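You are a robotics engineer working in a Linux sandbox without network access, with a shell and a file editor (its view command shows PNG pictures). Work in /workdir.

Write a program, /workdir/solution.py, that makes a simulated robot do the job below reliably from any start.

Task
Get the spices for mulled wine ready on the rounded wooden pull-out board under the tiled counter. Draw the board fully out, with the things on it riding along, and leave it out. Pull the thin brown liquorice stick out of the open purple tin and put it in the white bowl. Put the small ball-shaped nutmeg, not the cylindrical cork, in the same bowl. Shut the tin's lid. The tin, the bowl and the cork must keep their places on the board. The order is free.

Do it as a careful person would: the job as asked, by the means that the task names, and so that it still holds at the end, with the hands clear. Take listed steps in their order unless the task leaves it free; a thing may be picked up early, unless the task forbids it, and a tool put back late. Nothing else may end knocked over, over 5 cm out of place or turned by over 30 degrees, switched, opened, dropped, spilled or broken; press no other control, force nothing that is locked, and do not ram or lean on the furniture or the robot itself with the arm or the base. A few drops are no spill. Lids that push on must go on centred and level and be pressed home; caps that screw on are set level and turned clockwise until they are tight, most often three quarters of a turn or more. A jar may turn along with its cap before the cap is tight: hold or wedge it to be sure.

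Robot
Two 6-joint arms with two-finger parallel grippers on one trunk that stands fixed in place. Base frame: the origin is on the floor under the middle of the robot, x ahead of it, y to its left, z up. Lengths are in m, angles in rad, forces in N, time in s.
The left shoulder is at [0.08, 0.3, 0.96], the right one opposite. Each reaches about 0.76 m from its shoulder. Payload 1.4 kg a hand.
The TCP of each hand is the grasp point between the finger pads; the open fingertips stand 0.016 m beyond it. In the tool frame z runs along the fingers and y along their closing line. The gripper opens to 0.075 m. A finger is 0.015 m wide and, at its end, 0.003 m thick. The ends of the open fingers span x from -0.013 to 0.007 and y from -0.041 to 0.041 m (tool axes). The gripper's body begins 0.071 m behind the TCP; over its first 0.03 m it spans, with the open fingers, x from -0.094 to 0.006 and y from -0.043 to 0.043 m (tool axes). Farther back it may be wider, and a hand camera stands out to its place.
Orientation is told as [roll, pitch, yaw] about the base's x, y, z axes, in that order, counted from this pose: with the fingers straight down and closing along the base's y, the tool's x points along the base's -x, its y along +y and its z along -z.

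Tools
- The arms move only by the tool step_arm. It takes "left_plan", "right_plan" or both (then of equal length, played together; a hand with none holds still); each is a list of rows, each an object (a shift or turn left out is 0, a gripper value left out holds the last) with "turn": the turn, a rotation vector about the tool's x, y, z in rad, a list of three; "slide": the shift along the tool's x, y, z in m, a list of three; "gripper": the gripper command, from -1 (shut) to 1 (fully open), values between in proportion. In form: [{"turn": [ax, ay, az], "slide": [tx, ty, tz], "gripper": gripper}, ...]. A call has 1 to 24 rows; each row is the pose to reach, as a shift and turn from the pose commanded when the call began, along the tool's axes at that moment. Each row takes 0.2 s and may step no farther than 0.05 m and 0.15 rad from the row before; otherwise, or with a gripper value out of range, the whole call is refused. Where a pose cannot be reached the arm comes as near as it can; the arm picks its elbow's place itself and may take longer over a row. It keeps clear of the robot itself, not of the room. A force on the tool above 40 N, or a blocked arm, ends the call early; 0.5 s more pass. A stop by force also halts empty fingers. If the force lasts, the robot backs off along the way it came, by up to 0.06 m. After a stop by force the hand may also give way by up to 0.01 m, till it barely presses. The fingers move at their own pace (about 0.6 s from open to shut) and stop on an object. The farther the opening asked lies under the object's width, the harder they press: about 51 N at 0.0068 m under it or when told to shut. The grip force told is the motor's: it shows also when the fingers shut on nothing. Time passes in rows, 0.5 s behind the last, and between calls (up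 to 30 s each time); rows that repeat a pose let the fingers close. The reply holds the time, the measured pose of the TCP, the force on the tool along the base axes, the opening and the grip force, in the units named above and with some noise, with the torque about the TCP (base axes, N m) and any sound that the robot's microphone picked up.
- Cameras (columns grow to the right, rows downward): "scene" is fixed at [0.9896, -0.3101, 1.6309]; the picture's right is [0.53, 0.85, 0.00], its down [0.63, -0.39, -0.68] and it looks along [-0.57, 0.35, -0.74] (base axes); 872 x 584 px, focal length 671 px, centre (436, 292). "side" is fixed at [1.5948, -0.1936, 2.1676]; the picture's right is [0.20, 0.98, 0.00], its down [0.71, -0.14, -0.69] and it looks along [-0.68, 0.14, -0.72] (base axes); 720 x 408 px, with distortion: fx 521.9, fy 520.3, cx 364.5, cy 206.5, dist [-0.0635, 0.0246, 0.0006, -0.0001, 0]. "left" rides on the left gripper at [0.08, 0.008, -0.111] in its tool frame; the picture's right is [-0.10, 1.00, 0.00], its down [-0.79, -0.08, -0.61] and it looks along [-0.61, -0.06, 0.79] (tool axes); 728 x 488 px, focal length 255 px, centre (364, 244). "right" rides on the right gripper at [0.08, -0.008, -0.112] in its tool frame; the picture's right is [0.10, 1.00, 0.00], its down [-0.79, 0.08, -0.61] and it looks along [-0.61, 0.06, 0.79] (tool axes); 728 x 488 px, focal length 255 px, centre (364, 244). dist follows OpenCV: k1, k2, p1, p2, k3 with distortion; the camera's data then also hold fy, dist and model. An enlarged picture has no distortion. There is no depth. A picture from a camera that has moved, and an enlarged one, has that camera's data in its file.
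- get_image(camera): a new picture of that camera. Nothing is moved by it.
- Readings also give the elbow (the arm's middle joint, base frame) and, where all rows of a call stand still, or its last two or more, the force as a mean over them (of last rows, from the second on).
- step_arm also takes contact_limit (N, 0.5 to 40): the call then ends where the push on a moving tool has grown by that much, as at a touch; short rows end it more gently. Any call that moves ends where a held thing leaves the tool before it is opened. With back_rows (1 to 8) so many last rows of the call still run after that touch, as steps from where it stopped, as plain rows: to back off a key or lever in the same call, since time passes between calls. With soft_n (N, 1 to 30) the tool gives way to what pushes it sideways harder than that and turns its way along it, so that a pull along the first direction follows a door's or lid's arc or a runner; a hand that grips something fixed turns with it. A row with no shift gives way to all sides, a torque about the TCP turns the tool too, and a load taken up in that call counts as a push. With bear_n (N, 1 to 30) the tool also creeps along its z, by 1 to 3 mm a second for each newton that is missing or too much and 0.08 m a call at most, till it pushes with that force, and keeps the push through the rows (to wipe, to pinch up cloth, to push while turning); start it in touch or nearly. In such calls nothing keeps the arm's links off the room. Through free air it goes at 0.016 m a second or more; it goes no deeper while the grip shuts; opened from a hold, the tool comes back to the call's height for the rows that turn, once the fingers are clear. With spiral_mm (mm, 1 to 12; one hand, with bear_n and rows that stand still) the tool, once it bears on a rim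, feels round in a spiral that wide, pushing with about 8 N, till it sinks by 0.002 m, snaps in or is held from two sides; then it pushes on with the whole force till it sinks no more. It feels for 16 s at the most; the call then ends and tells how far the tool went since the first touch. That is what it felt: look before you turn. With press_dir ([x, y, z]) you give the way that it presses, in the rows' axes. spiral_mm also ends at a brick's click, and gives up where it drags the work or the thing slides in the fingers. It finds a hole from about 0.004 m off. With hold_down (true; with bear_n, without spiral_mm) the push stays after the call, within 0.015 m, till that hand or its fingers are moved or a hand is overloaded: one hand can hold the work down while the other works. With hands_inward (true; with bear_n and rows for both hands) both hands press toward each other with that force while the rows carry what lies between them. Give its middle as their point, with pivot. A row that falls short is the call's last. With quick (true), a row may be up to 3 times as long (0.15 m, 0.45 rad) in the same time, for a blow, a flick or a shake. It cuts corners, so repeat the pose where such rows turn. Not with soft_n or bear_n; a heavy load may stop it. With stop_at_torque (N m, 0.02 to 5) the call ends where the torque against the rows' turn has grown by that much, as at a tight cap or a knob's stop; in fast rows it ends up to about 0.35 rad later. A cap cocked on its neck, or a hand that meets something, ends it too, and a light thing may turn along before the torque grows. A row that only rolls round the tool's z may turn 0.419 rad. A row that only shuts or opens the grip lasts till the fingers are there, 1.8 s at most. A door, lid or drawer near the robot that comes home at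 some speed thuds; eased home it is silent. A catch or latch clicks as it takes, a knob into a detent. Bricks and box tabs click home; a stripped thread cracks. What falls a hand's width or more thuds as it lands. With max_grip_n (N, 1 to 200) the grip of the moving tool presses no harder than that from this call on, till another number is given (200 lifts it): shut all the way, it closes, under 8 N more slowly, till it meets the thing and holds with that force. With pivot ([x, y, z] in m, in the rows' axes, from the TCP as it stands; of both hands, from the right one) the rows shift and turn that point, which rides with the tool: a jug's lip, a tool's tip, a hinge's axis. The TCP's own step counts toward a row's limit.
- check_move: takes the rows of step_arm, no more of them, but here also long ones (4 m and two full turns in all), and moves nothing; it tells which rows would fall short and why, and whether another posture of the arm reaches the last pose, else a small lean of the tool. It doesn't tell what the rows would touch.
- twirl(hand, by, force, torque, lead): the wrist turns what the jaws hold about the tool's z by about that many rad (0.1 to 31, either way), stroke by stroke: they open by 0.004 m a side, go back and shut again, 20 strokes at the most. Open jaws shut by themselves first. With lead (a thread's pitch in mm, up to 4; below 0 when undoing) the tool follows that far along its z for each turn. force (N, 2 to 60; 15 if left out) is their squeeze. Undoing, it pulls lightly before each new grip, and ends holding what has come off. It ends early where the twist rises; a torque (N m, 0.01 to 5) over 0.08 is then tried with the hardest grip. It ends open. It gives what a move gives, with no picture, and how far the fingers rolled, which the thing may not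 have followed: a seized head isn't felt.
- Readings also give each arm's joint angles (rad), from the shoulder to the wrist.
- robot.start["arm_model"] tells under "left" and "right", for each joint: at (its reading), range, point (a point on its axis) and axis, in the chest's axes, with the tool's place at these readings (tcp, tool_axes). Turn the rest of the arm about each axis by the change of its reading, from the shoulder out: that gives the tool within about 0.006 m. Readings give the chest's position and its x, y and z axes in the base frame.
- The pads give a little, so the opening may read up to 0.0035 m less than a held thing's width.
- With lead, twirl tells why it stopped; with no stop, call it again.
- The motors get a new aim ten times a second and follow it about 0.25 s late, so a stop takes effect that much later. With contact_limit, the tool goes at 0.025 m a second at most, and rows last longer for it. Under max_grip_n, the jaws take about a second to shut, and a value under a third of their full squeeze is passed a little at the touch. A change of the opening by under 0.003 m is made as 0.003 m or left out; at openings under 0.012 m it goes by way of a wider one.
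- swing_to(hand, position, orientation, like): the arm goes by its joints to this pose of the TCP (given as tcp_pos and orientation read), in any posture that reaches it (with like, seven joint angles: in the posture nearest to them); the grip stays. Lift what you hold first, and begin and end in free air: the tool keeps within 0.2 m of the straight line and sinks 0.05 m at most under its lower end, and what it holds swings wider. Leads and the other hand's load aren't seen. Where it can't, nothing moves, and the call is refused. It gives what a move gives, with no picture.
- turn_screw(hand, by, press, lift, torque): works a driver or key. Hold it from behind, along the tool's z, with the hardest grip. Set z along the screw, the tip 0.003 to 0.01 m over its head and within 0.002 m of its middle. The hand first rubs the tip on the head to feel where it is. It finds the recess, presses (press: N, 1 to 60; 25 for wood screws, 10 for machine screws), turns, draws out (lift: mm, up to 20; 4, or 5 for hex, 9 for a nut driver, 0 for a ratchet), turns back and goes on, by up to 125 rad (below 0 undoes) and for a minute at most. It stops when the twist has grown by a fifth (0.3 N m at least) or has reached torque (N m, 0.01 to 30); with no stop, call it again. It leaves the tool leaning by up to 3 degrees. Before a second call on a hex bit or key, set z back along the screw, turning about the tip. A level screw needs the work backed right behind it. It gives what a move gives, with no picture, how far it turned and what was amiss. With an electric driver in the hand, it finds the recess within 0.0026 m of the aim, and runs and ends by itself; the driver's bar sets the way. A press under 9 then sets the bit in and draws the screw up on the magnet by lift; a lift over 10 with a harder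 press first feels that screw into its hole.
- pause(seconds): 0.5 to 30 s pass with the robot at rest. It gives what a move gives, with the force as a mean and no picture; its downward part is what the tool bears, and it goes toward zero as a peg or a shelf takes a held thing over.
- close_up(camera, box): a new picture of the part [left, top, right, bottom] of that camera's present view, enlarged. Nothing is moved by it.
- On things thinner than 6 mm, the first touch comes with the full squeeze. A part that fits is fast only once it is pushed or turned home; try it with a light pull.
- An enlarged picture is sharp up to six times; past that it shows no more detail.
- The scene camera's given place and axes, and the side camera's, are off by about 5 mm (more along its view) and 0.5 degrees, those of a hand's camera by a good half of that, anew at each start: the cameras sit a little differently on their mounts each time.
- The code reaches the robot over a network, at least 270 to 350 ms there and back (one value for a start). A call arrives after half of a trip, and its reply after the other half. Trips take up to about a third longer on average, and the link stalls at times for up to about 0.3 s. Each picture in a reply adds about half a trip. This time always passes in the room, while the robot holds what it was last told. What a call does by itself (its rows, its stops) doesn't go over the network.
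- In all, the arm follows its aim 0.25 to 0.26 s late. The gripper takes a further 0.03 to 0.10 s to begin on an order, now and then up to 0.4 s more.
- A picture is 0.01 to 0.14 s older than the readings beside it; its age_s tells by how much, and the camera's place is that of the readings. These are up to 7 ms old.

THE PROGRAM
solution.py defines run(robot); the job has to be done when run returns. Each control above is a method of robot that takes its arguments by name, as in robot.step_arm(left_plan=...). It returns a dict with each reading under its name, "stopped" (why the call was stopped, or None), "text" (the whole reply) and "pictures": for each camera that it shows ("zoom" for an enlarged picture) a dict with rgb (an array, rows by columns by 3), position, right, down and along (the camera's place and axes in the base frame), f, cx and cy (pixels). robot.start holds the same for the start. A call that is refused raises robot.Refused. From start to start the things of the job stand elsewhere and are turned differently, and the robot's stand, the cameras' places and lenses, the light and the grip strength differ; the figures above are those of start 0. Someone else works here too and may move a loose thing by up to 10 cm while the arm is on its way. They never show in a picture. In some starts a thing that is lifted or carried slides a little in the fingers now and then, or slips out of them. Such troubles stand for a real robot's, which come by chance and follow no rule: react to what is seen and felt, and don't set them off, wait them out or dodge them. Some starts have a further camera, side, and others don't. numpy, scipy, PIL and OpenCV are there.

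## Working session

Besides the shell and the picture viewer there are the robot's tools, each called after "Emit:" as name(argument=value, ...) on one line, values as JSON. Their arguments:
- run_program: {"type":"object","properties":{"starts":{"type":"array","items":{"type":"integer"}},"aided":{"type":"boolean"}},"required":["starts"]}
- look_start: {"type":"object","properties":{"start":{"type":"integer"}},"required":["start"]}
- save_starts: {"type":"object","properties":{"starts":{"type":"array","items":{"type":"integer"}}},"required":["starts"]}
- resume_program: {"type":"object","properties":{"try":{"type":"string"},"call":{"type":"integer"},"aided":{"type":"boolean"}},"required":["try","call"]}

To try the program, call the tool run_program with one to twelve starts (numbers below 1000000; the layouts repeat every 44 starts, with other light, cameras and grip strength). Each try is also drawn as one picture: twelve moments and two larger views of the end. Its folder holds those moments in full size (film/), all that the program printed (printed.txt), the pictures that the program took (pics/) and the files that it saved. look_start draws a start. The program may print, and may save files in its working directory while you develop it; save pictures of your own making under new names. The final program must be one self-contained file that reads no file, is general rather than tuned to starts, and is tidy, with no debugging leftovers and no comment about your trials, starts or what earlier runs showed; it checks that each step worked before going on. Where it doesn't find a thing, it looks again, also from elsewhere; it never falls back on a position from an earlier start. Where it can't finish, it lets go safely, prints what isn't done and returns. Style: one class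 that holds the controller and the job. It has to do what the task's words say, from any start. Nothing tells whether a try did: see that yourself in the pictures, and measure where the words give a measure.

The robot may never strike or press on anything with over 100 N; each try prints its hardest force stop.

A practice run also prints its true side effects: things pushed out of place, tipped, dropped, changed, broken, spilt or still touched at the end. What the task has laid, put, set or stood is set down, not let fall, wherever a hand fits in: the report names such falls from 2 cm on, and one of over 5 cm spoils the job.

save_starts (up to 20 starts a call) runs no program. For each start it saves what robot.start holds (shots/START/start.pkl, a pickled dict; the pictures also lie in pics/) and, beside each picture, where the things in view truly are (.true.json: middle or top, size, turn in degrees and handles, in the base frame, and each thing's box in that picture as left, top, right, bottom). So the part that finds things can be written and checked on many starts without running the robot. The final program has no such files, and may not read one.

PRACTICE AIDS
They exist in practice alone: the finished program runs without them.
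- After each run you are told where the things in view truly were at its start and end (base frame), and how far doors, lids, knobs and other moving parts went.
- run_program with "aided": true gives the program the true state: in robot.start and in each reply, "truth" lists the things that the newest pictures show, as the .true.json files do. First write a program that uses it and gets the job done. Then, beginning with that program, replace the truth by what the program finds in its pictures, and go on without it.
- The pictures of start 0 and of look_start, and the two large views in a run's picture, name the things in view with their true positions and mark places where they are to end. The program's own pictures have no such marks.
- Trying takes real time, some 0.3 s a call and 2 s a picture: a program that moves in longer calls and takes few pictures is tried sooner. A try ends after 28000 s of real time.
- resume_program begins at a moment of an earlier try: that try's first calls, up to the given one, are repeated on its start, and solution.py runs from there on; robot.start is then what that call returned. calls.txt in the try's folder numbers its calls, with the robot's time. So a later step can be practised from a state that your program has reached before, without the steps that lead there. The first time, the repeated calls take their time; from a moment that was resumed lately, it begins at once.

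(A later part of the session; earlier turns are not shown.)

```bash
cd /workdir; sed -n 730,1010p dev/n/job.py
```

```text
                    del self.things[name]
            for where in sorted(BACKDROPS, key=lambda place: place != expected)[:1 if name == "cork" else 3]:
                frame = self.recognise(view, name, where)
                if frame is not None:
                    self.things[name], self.whereabouts[name] = frame, where
                    return True
        return False

    def locate(self, name):
        """Finds a thing: as the cameras stand, then with the arms out of the way, then from close by."""
        if self.working and name in self.things and self.spot(name, [self.working]):
            return
        self.park()
        if "cork" not in self.things:
            self.spot("cork", self.fixed_cameras)
        if self.spot(name, self.fixed_cameras):
            return
        tin = self.frames["tin"]
        likely = self.things[name][:3, 3] if name in self.things else tin[:3, 3] + 0.1 * tin[:3, 0] * (name == "nutmeg")
        for target in (likely, tin[:3, 3], self.frames["bowl"][:3, 3]):
            for hand in HANDS:
                for side in (0.0, 0.6, -0.6):
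                    self.peer(hand, target, side)
                    if self.spot(name, [hand]):
                        return
        raise RuntimeError(f"the {name} is nowhere to be seen")

    def survey(self):
        """Finds the tin, the bowl, the counter's edge and the board."""
        for camera in self.fixed_cameras:
            self.frames = {}
            view = self.picture(camera, grid((0.2, 0.9), (-0.6, 0.6), [BOARD_TOP]))
            purple = np.uint8((view["hues"][PURPLE] > 0.25) & view["clear"])
            _, _, sizes, centres = cv2.connectedComponentsWithStats(purple)
            if len(sizes) < 2:
                continue
            eye = view["frame"][:3, 3]
            ray = view["frame"][:3, :3] @ np.append(centres[1 + sizes[1:, -1].argmax()] - view["centre"], view["f"])
            middle = eye + ray * (BOARD_TOP + 0.06 - eye[2]) / ray[2] - 0.06 * Z
            around = pose(middle) @ turn(Z, np.arange(12) * np.pi / 6)
            if not (self.fit(view, "tin", around @ pose(-0.02 * X), (0.02, 0.02, 0.2))
                    and self.fit(view, "bowl", around @ pose(0.22 * X), (0.06, 0.06, 0.001))):
                continue
            self.fit(view, "tin", [self.frames["tin"]], (0.01, 0.01, 0.1))
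            guesses = self.frames["tin"] @ pose(np.outer([-0.08, -0.13], X))
            if not self.fit(view, "counter", guesses, (0.03, 0.001, 0.02), 0.25):
                continue
            middle = (inv(self.frames["counter"]) @ (self.frames["tin"] + self.frames["bowl"]) / 2)[1, 3]
            guesses = self.frames["counter"] @ pose(grid((0.02, 0.05, 0.1, 0.17), middle + np.array([-0.04, 0.04]), [0]))
            if self.fit(view, "board", guesses, (0.03, 0.04, 0.001), 0.3):
                self.look("scene")
                return True
        return False

    # The job

    def pull(self, hand, outward, room):
        """Pulls at the board in short steps. Gives how far the hand came and whether it met the stop."""
        start, moved = self.tool(hand)[:3, 3], [0.0, 0.0]
        for asked in np.arange(0.01, room + 0.1, 0.01):
            slide = self.tool(hand)[:3, :3].T @ outward * 0.01
            self.step(hand, [{"slide": (slide * share).tolist()} for share in (0.5, 1)])
            moved.append((self.tool(hand)[:3, 3] - start) @ outward)
            if self.opening(hand) < BOARD_THICKNESS / 2:
                break
            if self.state["stopped"] or asked - moved[-1] > 0.05:
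                return moved[-1], moved[-1] > room - 0.04
            if moved[-1] > room - 0.04 and asked > 0.025 and moved[-1] - moved[-3] < 0.01:
                return moved[-1], True
        return moved[-1], False

    def draw_board(self):
        """Pinches the board's edge and pulls it to its stop."""
        hand, board = "right", self.frames["board"]
        outward, room = board[:3, 0], BOARD_OUT - (inv(self.frames["counter"]) @ board)[0, 3]
        self.spot("nutmeg", self.fixed_cameras)
        self.calibrate(hand)
        angle, swing, tilt, side = np.radians(grid(range(-30, 61, 5), range(-30, 31, 10), (0, 6, 12), (-90, 90))).T
        rim = np.c_[np.cos(angle), np.sin(angle)]
        normal = unit(np.c_[rim / BOARD_FRONT, 0 * angle])
        inside = np.c_[rim * BOARD_FRONT, 0 * angle - BOARD_THICKNESS / 2] - 0.022 * normal
        heading = np.arctan2(-normal[:, 1], -normal[:, 0]) + swing
        grips = pose(inside) @ pointing(heading, np.pi / 2 - tilt) @ turn(Z, side)
        shifts = np.stack([0.07 * normal, 0 * normal, 0 * normal + (room + 0.02) * X, 0.06 * normal + room * X], 1)
        routes = board @ pose(shifts) @ grips[:, None]
        bonus = -0.03 * tilt - 0.005 * np.abs(swing) - 0.003 * np.abs(angle - 0.35)
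        k = self.choose(hand, routes, bonus, FULLY_OPEN, 0.02, False)[1]
        if k is None:
            raise RuntimeError("the board's edge is out of reach")
        self.grip(hand, FULLY_OPEN)
        self.approach(hand, routes[k, 0])
        self.slide(hand, routes[k, 1])
        self.grip(hand, 0.0)
        moved, at_stop = self.pull(hand, outward, room)
        self.slide(hand, pose(-0.012 * outward * at_stop) @ self.tool(hand))
        self.grip(hand, FULLY_OPEN)
        self.slide(hand, pose(board[:3, :3] @ shifts[k, 0]) @ self.tool(hand))
        return self.ride(moved * outward) @ outward > moved - 0.02 and at_stop

    def ride(self, guess):
        """Measures how far the board has carried its things, and moves their models along."""
        tin, corners = self.frames["tin"], np.vstack(self.parts("tin", "bowl"))
        view = self.picture("scene", np.vstack([corners, corners + guess]))
        bowl = self.frames.pop("bowl")
        if not self.fit(view, "tin", pose(np.outer([1, 0.7, 0.35, 0], guess)) @ tin, (0.02, 0.008, 0.03)):
            self.frames["tin"] = pose(guess) @ tin
        shift = (self.frames["tin"] - tin)[:3, 3]
        self.frames.update(bowl=pose(shift) @ bowl, board=pose(shift) @ self.frames["board"])
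        self.things = {name: pose(shift) @ frame for name, frame in self.things.items()}
        self.fit(view, "bowl", [self.frames["bowl"]], (0.01, 0.01, 0.001))
        return shift

    def pick(self, name):
        """Takes a thing up with the hand that does it best; it is looked at again from just above."""
        plans = []
        for hand in HANDS:
            merit, route = self.plan_grasp(hand, name, self.things[name], self.whereabouts[name])
            if route is not None:
                direct = self.plan_into_bowl(hand, name, self.things[name], route[-1])[0] > 0.004
                plans.append((merit + 0.006 * direct, hand, route))
        if not plans:
            raise RuntimeError(f"no hand can get at the {name}")
        _, hand, route = max(plans, key=lambda plan: plan[0])
        self.calibrate(hand)
        self.grip(hand, OPENINGS[name])
        for _ in range(3):
            planned = self.things[name]
            self.approach(hand, route[0])
            self.spot(name, [hand] + self.fixed_cameras)
            if name not in self.things:
                raise RuntimeError(f"the {name} is gone from its place")
            move = inv(planned) @ self.things[name]
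            if norm(move[:3, 3] * [0.4 if name == "stick" else 1, 1, 1]) < 0.008 and abs(move[1, 0]) < 0.15:
                break
            route = self.plan_grasp(hand, name, self.things[name], self.whereabouts[name])[1]
            if route is None or self.whereabouts[name] == "bowl":
                raise RuntimeError(f"the {name} has been moved")
        else:
            raise RuntimeError(f"the {name} doesn't lie still")
        route = pose((self.things[name] - planned)[:3, 3]) @ route
        self.settle(hand, route[0])
        self.slide(hand, route[2])
        self.settle(hand, route[2], 0.0015)
        self.slide(hand, route[3], pace=0.006)
        self.grip(hand, 0.0, 25)
        self.held = name, inv(route[3]) @ self.things.pop(name)
        self.check_hold(hand)
        self.slide(hand, route[0])
        self.settle(hand, route[0], 0.005)

    def check_hold(self, hand):
        name = self.held[0]
        if not 0.8 < self.opening(hand) / CAPSULES[name][1] < 3:
            self.held = None
            raise RuntimeError(f"the {hand} hand doesn't hold the {name}")

    def put_down(self, hand):
        """Sets the held thing down in the bowl or, if that is out of reach, on the board for the other hand."""
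        self.check_hold(hand)
        (name, grasp), tool = self.held, self.tool(hand)
        merit, route, frame = self.plan_into_bowl(hand, name, tool @ grasp, tool)
        where = "bowl" if merit > (0.0 if hand == "right" else 0.004) else "board"
        if where == "board":
            _, route, frame = self.plan_relay(hand, name, tool @ grasp, tool)
        if route is None:
            raise RuntimeError(f"no place to set the {name} down")
        self.approach(hand, route[0])
        self.check_hold(hand)
        self.slide(hand, route[2])
        self.slide(hand, route[3], pace=0.006)
        self.grip(hand, self.opening(hand) + 0.014)
        self.held, self.things[name], self.whereabouts[name] = None, frame, where
        self.slide(hand, route[0])

    def bring(self, name, *goals):
        """Tells whether a thing is seen on one of these surfaces; if not, moves it on."""
        if not self.held:
            self.locate(name)
            if self.whereabouts[name] in goals:
                return True
            self.pick(name)
        self.put_down(self.working)
        return False

    def lid_angle(self):
        """Finds the tin anew, and the angle at which its lid's outline shows best."""
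        view, fits = self.picture("scene", np.vstack(self.parts("tin", "bowl"))), []
        tin = self.frames["tin"]
        for self.lid in np.radians([0, 30, 55, 80, 95, 110]):
            self.fit(view, "tin", [tin], (0.015, 0.015, 0.1))
            fits.append((self.outline_merit(view), self.frames["tin"]))
        self.frames["tin"] = max(fits, key=lambda fit: fit[0])[1]
        merits = {}
        for self.lid in np.radians([0, 4, 8, 12, *range(20, 111, 10)]):
            merits[self.lid] = self.outline_merit(view)
        return max(merits, key=merits.get)

    def outline_merit(self, view):
        points, normals, hues = self.edges(view, "tin")
        drop, seen = contrast(view, project(view, points), normals, hues, 4)
        return (np.clip(drop, 0, 0.3) - 0.15)[seen].sum()

    def shut_lid(self):
        """Tells whether the lid is seen to be shut; if not, guides it down with the shut fingers."""
        self.park()
        self.lid = self.lid_angle()
        if self.lid == 0:
            return True
        lid, self.press = self.lid, min(self.press + 0.06, 0.2)
        arc = turn(Y, np.linspace(lid, -self.press, 9)) @ pose([-0.085, 0, LID_THICKNESS + 0.002])
        tips = (self.frames["tin"] @ pose(HINGE) @ arc)[:, :3, 3]
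        tips = np.vstack([tips[0] + 0.04 * self.lid_frame()[:3, 2], tips, tips[-1] + 0.06 * Z])
        swing, tilt = grid(np.linspace(-0.6, 0.6, 9), np.radians([48, 55, 62, 69])).T
        axes = pose(axes=self.frames["tin"][:3, :3]) @ pointing(np.pi + swing, tilt) @ pose(-0.016 * Z)
        routes, bonus = pose(tips) @ axes[:, None], -0.005 * np.abs(swing) - 0.01 * np.abs(tilt - 0.96)
        self.lid = 0.0
        plans = {hand: self.choose(hand, routes[:, :-2], bonus - 0.01 * (hand == "left"), 0.0) for hand in HANDS}
        self.lid, hand = lid, max(HANDS, key=lambda arm: plans[arm][0])
        if plans[hand][1] is None:
            raise RuntimeError("the lid is out of reach")
        route = routes[plans[hand][1]]
        self.calibrate(hand)
        self.grip(hand, 0.0)
        self.approach(hand, route[0])
        self.slide(hand, *route[1:-1], pace=0.008)
        self.lid = 0.0
        self.slide(hand, route[-1])
        return False

    def back_off(self):
        """Draws an empty working hand back from whatever it has met."""
        hand = self.working
        if self.held and self.opening(hand) < 0.8 * CAPSULES[self.held[0]][1]:
            self.held = None
        if hand and not self.held:
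            self.grip(hand, min(self.opening(hand) + 0.02, FULLY_OPEN))
            self.step(hand, [{"slide": [0, 0, -0.01 * row]} for row in range(1, 6)])

    def let_go(self):
        """Lowers a thing that is still held till it touches, and opens the hand."""
        if self.held:
            hand = self.working
            down, height = -self.tool(hand)[2, :3], self.tool(hand)[2, 3] - BOARD_TOP - 0.012
            self.step(hand, [{"slide": (down * depth).tolist()} for depth in np.linspace(0, height, 24)], contact_limit=15)
            self.held = None
            self.back_off()

    def withdraw(self):
        self.park()
        return True

    def persist(self, tries, step, *arguments):
        """Repeats a step till it tells that it is done."""
        for _ in range(tries):
            try:
                if step(*arguments):
                    return True
            except (RuntimeError, self.robot.Refused) as trouble:
                print(trouble)
                self.back_off()
        self.let_go()
        return False

    def run(self):
        done = dict.fromkeys(("board out", "lid shut", "nutmeg in the bowl", "stick in the bowl"), False)
        for hand in HANDS:
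            self.centre_camera(hand)
            self.play(hand, [PARKED], 0.035)
        if self.persist(3, self.survey):
            done["board out"] = self.persist(4, self.draw_board)
            if self.persist(8, self.bring, "stick", "board", "bowl"):
                done["lid shut"] = self.persist(5, self.shut_lid)
            for name in ("nutmeg", "stick"):
                done[f"{name} in the bowl"] = self.persist(8, self.bring, name, "bowl")
            self.persist(3, self.withdraw)
        missing = [goal for goal, reached in done.items() if not reached]
        print("Not done: " + ", ".join(missing) if missing else "Done.")


def run(robot):
    Job(robot).run()
```

```bash
cd /workdir; cat dev/n/wrap.py dev/n/rep.py dev/n/ed.py dev/n/core.py dev/v.py; cat solution.py; ls runs; ls runs/013_start1 | head -80
```

```text
# practice wrapper: logs what job.py does, saves views for replay
import sys,pickle,copy,time,traceback,builtins
import numpy as np, cv2
import job
from job import *
np.set_printoptions(precision=1,suppress=True,linewidth=200)
NAMES={'stick':'liquorice root','nutmeg':'nutmeg'}
class Proxy:
    def __init__(s,r): s.r=r;s.start=r.start;s.Refused=r.Refused;s.T={};s.n=0;s.note(r.start)
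    def note(s,o):
        s.fresh=set()
        tr=o.get('truth') or []
        tr=tr['things'] if isinstance(tr,dict) else tr
        for t in tr: s.T[t['name']]=t;s.fresh.add(t['name'])
        if o.get('pictures'): s.pics=o['pictures']
    def __getattr__(s,k):
        f=getattr(s.r,k)
        def g(**a):
            o=f(**a);s.n+=1;s.note(o);return o
        return g
class Logged(Job):
    def __init__(s,r):
        s.f=open('log.txt','w',buffering=1);s.k=0;s.depth=0;Job.__init__(s,Proxy(r));job.print=lambda *a:(s.log('PRINT',*a),builtins.print(*a))
    def log(s,*a): print('%3d %5.1f'%(s.robot.n,s.state['time_s']),' '*s.depth,*a,file=s.f)
    def off(s):
        T=s.robot.T
        return np.r_[s.frames['tin'][:2,3]-T['sweet tin']['centre'][:2],0] if 'sweet tin' in T and 'tin' in s.frames else np.zeros(3)
    def step(s,hand,rows,**o):
        Job.step(s,hand,rows,**o);st=s.state
        x=[l[:200] for l in st['text'].split('\n') if 'heard' in l or 'reach' in l or 'short' in l]
        if st['stopped'] or x: s.log('!!',hand,st['stopped'],x,'F',np.array(st[hand+'_force']))
    def grip(s,hand,o,force=200):
        Job.grip(s,hand,o,force);s.log('grip',hand,'%.3f -> %.4f'%(o,s.opening(hand)),'F',np.array(s.state[hand+'_force']))
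    def slide(s,hand,*tools,**k):
        Job.slide(s,hand,*tools,**k);m=(s.tool(hand)-tools[-1])[:3,3]*1e3
        if s.verbose:s.log('slide miss',m,'F',np.array(s.state[hand+'_force']))
    verbose=False
    def travel(s,hand,goal):
        rec=[];pl=s.play;s.play=lambda h,p,pc:(rec.append(p),pl(h,p,pc))
        try:Job.travel(s,hand,goal)
        finally: del s.play
        g=s.clearance(hand,rec[0],s.opening(hand));m=(s.tool(hand)-s.chain(hand,goal)[0])[:3,3]*1e3
        if s.held or g.min()<.025 or norm(m)>12:s.log('travel',hand,'gap %.0f (ends %.0f %.0f)'%(g.min()*1e3,g[0]*1e3,g[-1]*1e3),'miss',m)
    def align(s,*a):
        r=Job.align(s,*a);s.al=r;return r
    def picture(s,camera,around=None):
        before=copy.deepcopy({k:getattr(s,k) for k in('camera_shift','error','doubt','frames','things','whereabouts','lid','held','working')})
        v=Job.picture(s,camera,around);p=s.robot.pics;p=dict(p.get('zoom') or p[camera]);p['rgb']=cv2.imencode('.png',p['rgb'])[1]
        s.k+=1;v['id']=s.k
        pickle.dump(dict(camera=camera,around=around,pic=p,job=before,state={k:x for k,x in s.state.items() if k!='pictures'},T=s.robot.T,fresh=s.robot.fresh,caller=[f.name for f in traceback.extract_stack() if f.filename.endswith('job.py')],
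            start={k:({c:{a:(b if a!='rgb' else b.shape) for a,b in q.items()} for c,q in x.items()} if k=='pictures' else x) for k,x in s.robot.start.items()}),open('v%03d.pkl'%s.k,'wb'))
        return v
    def look(s,camera,around=None):
        t=s.tool(camera) if camera in HANDS else s.frames['tin'].copy()
        v=Job.look(s,camera,around)
        if camera in HANDS:
            n=s.tool(camera);s.log('look#%d'%s.k,camera,'%d/%d'%s.al[2:],'OK' if v['matched'] else 'NOMATCH','d',(n-t)[:3,3]*1e3,np.degrees(turn_vector(n@inv(t))),'err',np.degrees(s.error[camera][:6]),s.error[camera][6:]*1e3)
        else:s.log('look#%d'%s.k,camera,'%d/%d'%s.al[2:],v is not None,'dtin',(s.frames['tin']-t)[:2,3]*1e3,'off',s.off()[:2]*1e3)
        return v
    def search(s,view,name,where,near=None):
        sc,f=Job.search(s,view,name,where,near);T=s.robot.T;t=T.get(NAMES.get(name)) or next((x for k,x in T.items() if name in k),None)
        e=''
        if t: e='err %s'%((f[:3,3]-t['centre']-s.off())*1e3)+(' dyaw %.0f'%((np.degrees(np.arctan2(f[1,0],f[0,0]))-t['yaw']+90)%180-90) if name=='stick' else '')
        s.log('  search' if near is None else '  near',name,where,'%.2f'%sc,e or (f[:3,3]*1e3).round());return sc,f
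    def lid_angle(s):
        a=Job.lid_angle(s);s.log('lid#%d'%s.k,round(np.degrees(a)),s.robot.T.get('sweet tin lid',{}).get('now'));return a
    def pull(s,*a):
        r=Job.pull(s,*a);s.log('pull',r,'room %.3f'%a[2],'F',np.array(s.state['right_force']));return r
    def ride(s,g):
        r=Job.ride(s,g);s.log('ride#%d'%s.k,r*1e3,g*1e3,s.robot.T.get('pull-out board',{}).get('now'));return r
    def plan_grasp(s,hand,name,frame,where):
        r=Job.plan_grasp(s,hand,name,frame,where)
        if not s.quiet:s.log('plan',hand,name,where,'%.0f'%(r[0]*1e3),'' if r[1] is None else 'tilt %.0f'%np.degrees(np.arccos(-r[1][-1][2,2])))
        return r
    quiet=False
    def plan_relay(s,*a):
        s.quiet=True;r=Job.plan_relay(s,*a);s.quiet=False;s.log('relay %.0f'%(r[0]*1e3));return r
    def plan_into_bowl(s,*a):
        r=Job.plan_into_bowl(s,*a);s.log('bowlplan',a[0],'%.0f'%(r[0]*1e3));return r
def traced(n):
    def f(s,*a):
        s.log('>',n,*[x for x in a if isinstance(x,str)]);s.depth+=1
        try:return getattr(Job,n)(s,*a)
        finally:s.depth-=1
    setattr(Logged,n,f)
for n in 'survey draw_board pick put_down locate shut_lid back_off let_go calibrate'.split():traced(n)
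def run(robot):
    j=Logged(robot);t=time.process_time()
    try:j.run()
    except Exception:
        j.log(traceback.format_exc());raise
    j.log('cpu %.0f'%(time.process_time()-t))

class Assisted(Logged):
    """practice only: wrong detections are replaced by the truth; extra pictures are taken"""
    def true(s,name):
        tn=NAMES.get(name,name)
        if tn not in s.robot.fresh: return None
        t=s.robot.T[tn];f=pose(np.array(t['centre'])+s.off())
        f=f@turn(Z,np.radians(t['yaw'])) if name=='stick' else f@turn(Y,np.pi/2*(name=='cork'))
        p=f[:3,3];w='bowl' if norm((p-s.frames['bowl'][:3,3])[:2])<.055 else 'tin' if (np.abs((inv(s.frames['tin'])@f)[:2,3])<TIN_HALF).all() else 'board'
        return f,w
    def spot(s,name,cameras):
        for c in cameras:
            r=Job.spot(s,name,[c]);t=s.true(name)
            if t is None:
                if r and name!='stick' and s.whereabouts[name]=='board': s.log('FALSE?',name);del s.things[name]
                elif r: return r
                continue
            if r and norm((inv(t[0])@s.things[name])[:3,3]*[.4 if name=='stick' else 1,1,.3])<(.03 if t[1]=='bowl' else .014) and s.whereabouts[name]==t[1]: return r
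            s.log('ASSIST',name,'found' if r else 'missed')
            s.things[name],s.whereabouts[name]=t;return True
        return False
    def draw_board(s):
        r=Logged.draw_board(s)
        if r:
            s.park();around=np.vstack(s.parts('tin','bowl','board'))
            for c in s.fixed_cameras: s.look(c,around[apply(inv(s.frames['counter']),around)[:,0]>0])
            for n in('nutmeg','cork'):
                if n in s.robot.T:
                    for c in s.fixed_cameras: s.picture(c,np.array([s.robot.T[n]['centre']])+s.off())
        return r
def run_assisted(robot):
    j=Assisted(robot);t=time.process_time()
    try:j.run()
    except Exception:
        j.log(traceback.format_exc());raise
    j.log('cpu %.0f'%(time.process_time()-t))
# replay helpers
from job import *
import job,pickle,sys,glob,copy
from core import mont
np.set_printoptions(precision=1,suppress=True,linewidth=220)
class Rob:
    Refused=KeyError
    def __init__(s,d):
        s.start=copy.deepcopy(d['start'])
        for c,p in s.start['pictures'].items(): p['rgb']=np.zeros(p['rgb'],np.uint8)
        s.pic=dict(d['pic'],rgb=cv2.imdecode(d['pic']['rgb'],1))
    def get_image(s,camera):return dict(pictures={camera:s.pic})
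    def close_up(s,camera,box):return dict(pictures=dict(zoom=s.pic))
def load(f,cls=Job):
    d=pickle.load(open(f,'rb'));j=cls(Rob(d));j.state=d['state']
    for k,v in d['job'].items():setattr(j,k,v)
    return j,d
def wire(im,v,parts,c=(0,255,0)):
    for p in parts:
        p=p[(p-v['frame'][:3,3])@v['frame'][:3,2]>.005]
        if len(p)>2:cv2.polylines(im,[cv2.convexHull(np.round(project(v,p)).astype(np.int32))],True,c,1)
    return im
def bgr(p):return np.ascontiguousarray(p['rgb'][...,::-1]).copy()
import re
def sub(s,a,b,n=1):
    assert s.count(a)>=1,a
    return s.replace(a,b)
def meth(s,name,new):
    """replace a method (or remove it) by name"""
    a=re.search(r'(    @staticmethod\n)?    def %s\('%name,s).start()
    m=re.compile(r'\n\n(    (def |@|# )|\ndef )').search(s,s.index('def '+name+'(',a))
    return s[:a]+new.strip('\n')+s[m.start():] if new else s[:a]+s[m.start()+2:]
import cv2
import numpy as np
from scipy.ndimage import map_coordinates
from scipy.spatial.transform import Rotation

AHEAD, LEFT, UP = np.eye(3)


def turn(vector):
    """Rotation matrices for rotation vectors."""
    vector = np.asarray(vector, float)
    return Rotation.from_rotvec(vector.reshape(-1, 3)).as_matrix().reshape(vector.shape + (3,))


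def about(axis, angle):
    return pose(axes=turn(np.multiply.outer(angle, axis)))


def pose(place=(0, 0, 0), axes=np.eye(3)):
    place = np.asarray(place, float)
    matrix = np.zeros(np.broadcast_shapes(place.shape[:-1], axes.shape[:-2]) + (4, 4))
    matrix[..., :3, :3], matrix[..., :3, 3], matrix[..., 3, 3] = axes, place, 1
    return matrix


def apply(frame, points):
    return points @ frame[..., :3, :3].swapaxes(-1, -2) + frame[..., None, :3, 3]


def unit(vector):
    return vector / (np.linalg.norm(vector, axis=-1, keepdims=True) + 1e-12)


def grid(*values):
    """All combinations of the values, one to a row."""
    return np.stack(np.meshgrid(*values, indexing="ij"), -1).reshape(-1, len(values)).astype(float)


def lathe(profile, count=36):
    """Points on the rings (radius, height) of a round thing."""
    angle = np.linspace(0, 2 * np.pi, count, endpoint=False)
    return np.vstack([np.c_[r * np.cos(angle), r * np.sin(angle), np.full(count, z)] for r, z in profile])


def rounded(xs, ys, zs, radius=0.0065):
    """Points round a box with rounded upright edges."""
    inset = np.array([radius, -radius])
    return (grid(xs + inset, ys + inset, zs)[:, None] + lathe([(radius, 0)], 8)).reshape(-1, 3)


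def project(view, points):
    local = (points - view["frame"][:3, 3]) @ view["frame"][:3, :3]
    return local[..., :2] / np.maximum(local[..., 2:], 0.005) * view["f"] + view["centre"]


def sample(image, pixels, layer=None, order=1):
    where = [pixels[..., 1], pixels[..., 0]]
    if layer is not None:
        where.insert(0, np.broadcast_to(layer, pixels.shape[:-1]))
    return map_coordinates(image, where, order=order)


def cover(view, parts, grow=0):
    """The pixels that these convex parts cover."""
    mask = np.zeros(view["size"], np.uint8)
    for part in parts:
        part = part[(part - view["frame"][:3, 3]) @ view["frame"][:3, 2] > 0.005]
        if len(part) > 2:
            cv2.fillConvexPoly(mask, cv2.convexHull(np.round(project(view, part)).astype(np.int32)), 1)
    return cv2.dilate(mask, np.ones((2 * grow + 1,) * 2, np.uint8)) > 0


def make_view(picture):
    logs = np.log(cv2.GaussianBlur(picture["rgb"].astype(np.float32), (0, 0), 0.8) + 12)
    red, green, blue = np.moveaxis(logs, -1, 0)
    purple = np.clip(np.minimum(red + blue - 2 * green, 2 * (red - green) + 0.1), -0.1, 0.6)
    axes = np.stack([picture[key] for key in ("right", "down", "along")], 1)
    return dict(frame=pose(picture["position"], axes), f=picture["f"], size=red.shape, logs=logs,rgb=picture['rgb'],
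                centre=np.array([picture["cx"], picture["cy"]]) - 0.5,
                hues=np.stack([purple, np.minimum(blue - red, 0), np.maximum(green - blue, 0)]))


def outline(view, parts, hues, occluders=()):
    """Points on the outlines of convex parts, with their outward normals in the picture and their hue."""
    found = []
    for k, (part, hue) in enumerate(zip(parts, hues)):
        pixels = project(view, part)
        ring = cv2.convexHull(pixels.astype(np.float32), returnPoints=False)[:, 0]
        ring = np.append(ring, ring[0])
        sides = np.diff(pixels[ring], axis=0)
        run = np.append(0, np.cumsum(np.linalg.norm(sides, axis=1)))
        marks = np.arange(0, run[-1], 5)
        points = np.stack([np.interp(marks, run, values) for values in part[ring].T], 1)
        normals = unit(sides[np.searchsorted(run, marks, "right") - 1, ::-1] * [1, -1])
        others = cover(view, [*parts[:k], *parts[k + 1:], *occluders], 2)
        at = project(view, points)
        keep = ~sample(others, at, order=0) & (np.abs(at - view["centre"]).max(1) < view["size"][1])
        found.append((points[keep], normals[keep], np.full(keep.sum(), hue)))
    return [np.concatenate(column) for column in zip(*found)]


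def contrast(view, pixels, normals, hue, reach):
    step = sample(view["hues"], pixels - reach * normals, hue) - sample(view["hues"], pixels + reach * normals, hue)
    seen = sample(view["clear"], pixels - reach * normals, order=0) & sample(view["clear"], pixels + reach * normals, order=0)
    return step * seen, seen

RNG=np.random.default_rng(0)
def align(view, edges, twists, spread,dbg=None):
    """Moves an outline along the twists till it lies on the picture's edges."""
    points, normals, hue = edges
    motion = twists[:, :3] + np.cross(twists[:, 3:], points[:, None])
    stiffness, root = np.linalg.inv(spread), np.linalg.cholesky(spread)

    def pixels(shift):
        return project(view, points + np.einsum("...k,nkc->...nc", shift, motion))

    shift = np.zeros(len(twists))
    for scale, reach in ((1, 12), (0.5, 9), (0.25, 6), (0.12, 4)):
        tries = np.vstack([shift, shift + scale * RNG.normal(size=(500, len(shift))) @ root.T])
        merit = np.clip(contrast(view, pixels(tries), normals, hue, reach)[0], -0.1, 0.35).sum(1)
        shift = tries[np.argmax(merit - 0.1 * (tries @ stiffness * tries).sum(1))]
    for reach in (10, 6, 4, 3, 2, 2):
        at, offsets = pixels(shift), np.arange(-2 * reach, 2 * reach + 1)
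        slopes = ((pixels(shift + 1e-4 * np.eye(len(shift))) - at) * normals).sum(-1) / 1e-4
        step, seen = contrast(view, at + offsets[:, None, None] * normals, normals, hue, 1.5 + reach / 4)
        weight = np.maximum(step, 0) ** 3
        peak = offsets[(weight * np.exp(-0.5 * (offsets / reach) ** 2)[:, None]).argmax(0)]
        weight *= np.abs(offsets[:, None] - peak) <= 3
        miss = offsets @ weight / (weight.sum(0) + 1e-9)
        trust = np.minimum(weight.max(0) / 0.25 ** 3, 1) * seen[2 * reach]
        for _ in range(5):
            pull = slopes * trust / (1 + (2 * miss / reach) ** 2) ** 2 / (3 * reach)
            firmness = pull @ slopes.T + stiffness
            change = np.linalg.solve(firmness, pull @ miss - stiffness @ shift)
            shift, miss = shift + change, miss - change @ slopes
    hits = ((np.abs(miss) < 2.5) & (trust > 0.2)).sum()
    if dbg is not None: dbg.update(at=pixels(shift),good=(np.abs(miss) < 2.5) & (trust > 0.2),seen=seen[2*reach],miss=miss,trust=trust,points=points)
    return shift, np.linalg.inv(firmness), hits / max(seen[2 * reach].sum(), 40)
def draw(view,*dbgs):
    im=view['rgb'][:,:,::-1].copy()
    for d in dbgs:
      for q,g,o in zip(d['at'],d['good'],d['seen']):
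        if o:cv2.circle(im,(int(round(q[0])),int(round(q[1]))),1,(0,255,0) if g else (0,0,255),-1)
    return im
def mont(ims,cols,w,f='/workdir/dev/a.png',asp=.67):
    h=int(w*asp);o=[]
    for im in ims:
        k=min(w/im.shape[1],h/im.shape[0]);im=cv2.resize(im,None,fx=k,fy=k,interpolation=cv2.INTER_AREA);c=np.zeros((h,w,3),np.uint8);c[:min(h,im.shape[0]),:min(w,im.shape[1])]=im[:h,:w];o.append(c)
    while len(o)%cols:o.append(o[0]*0)
    cv2.imwrite(f,np.vstack([np.hstack(o[i:i+cols]) for i in range(0,len(o),cols)]))
import sys,cv2,numpy as np
# usage: v.py cols width files...
cols=int(sys.argv[1]);w=int(sys.argv[2]);ims=[]
for f in sys.argv[3:]:
    im=cv2.imread(f); h=int(w*.67); k=min(w/im.shape[1],h/im.shape[0]); im=cv2.resize(im,None,fx=k,fy=k,interpolation=cv2.INTER_AREA)
    o=np.zeros((h,w,3),np.uint8);o[:min(h,im.shape[0]),:min(w,im.shape[1])]=im[:h,:w]
    cv2.putText(o,'/'.join(f.split('/')[-3:]).replace('pics/','')[-34:],(4,14),0,.45,(0,255,255),1);ims.append(o)
while len(ims)%cols: ims.append(np.zeros_like(ims[0]))
cv2.imwrite('/workdir/dev/a.png',np.vstack([np.hstack(ims[i:i+cols]) for i in range(0,len(ims),cols)]))
import sys; sys.path.insert(0, '/workdir/dev/n')
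from wrap import run_assisted as run
002_start1
004_start0
005_start0
005_start22
005_start4
006_start0
006_start31
007_start10
007_start15
007_start2
007_start24
007_start4
007_start9
008_start0
008_start1
009_start1
010_start1
011_start1
012_start1
013_start1
013_start18
013_start2
013_start22
013_start7
013_start9
calls.txt
film
film.png
log.txt
pics
printed.txt
solution.py
v001.pkl
v002.pkl
v003.pkl
v004.pkl
v005.pkl
v006.pkl
v007.pkl
v008.pkl
v009.pkl
v010.pkl
v011.pkl
v012.pkl
v013.pkl
v014.pkl
v015.pkl
v016.pkl
v017.pkl
v018.pkl
v019.pkl
v020.pkl
v021.pkl
v022.pkl
v023.pkl
v024.pkl
v025.pkl
v026.pkl
v027.pkl
v028.pkl
v029.pkl
v030.pkl
v031.pkl
```

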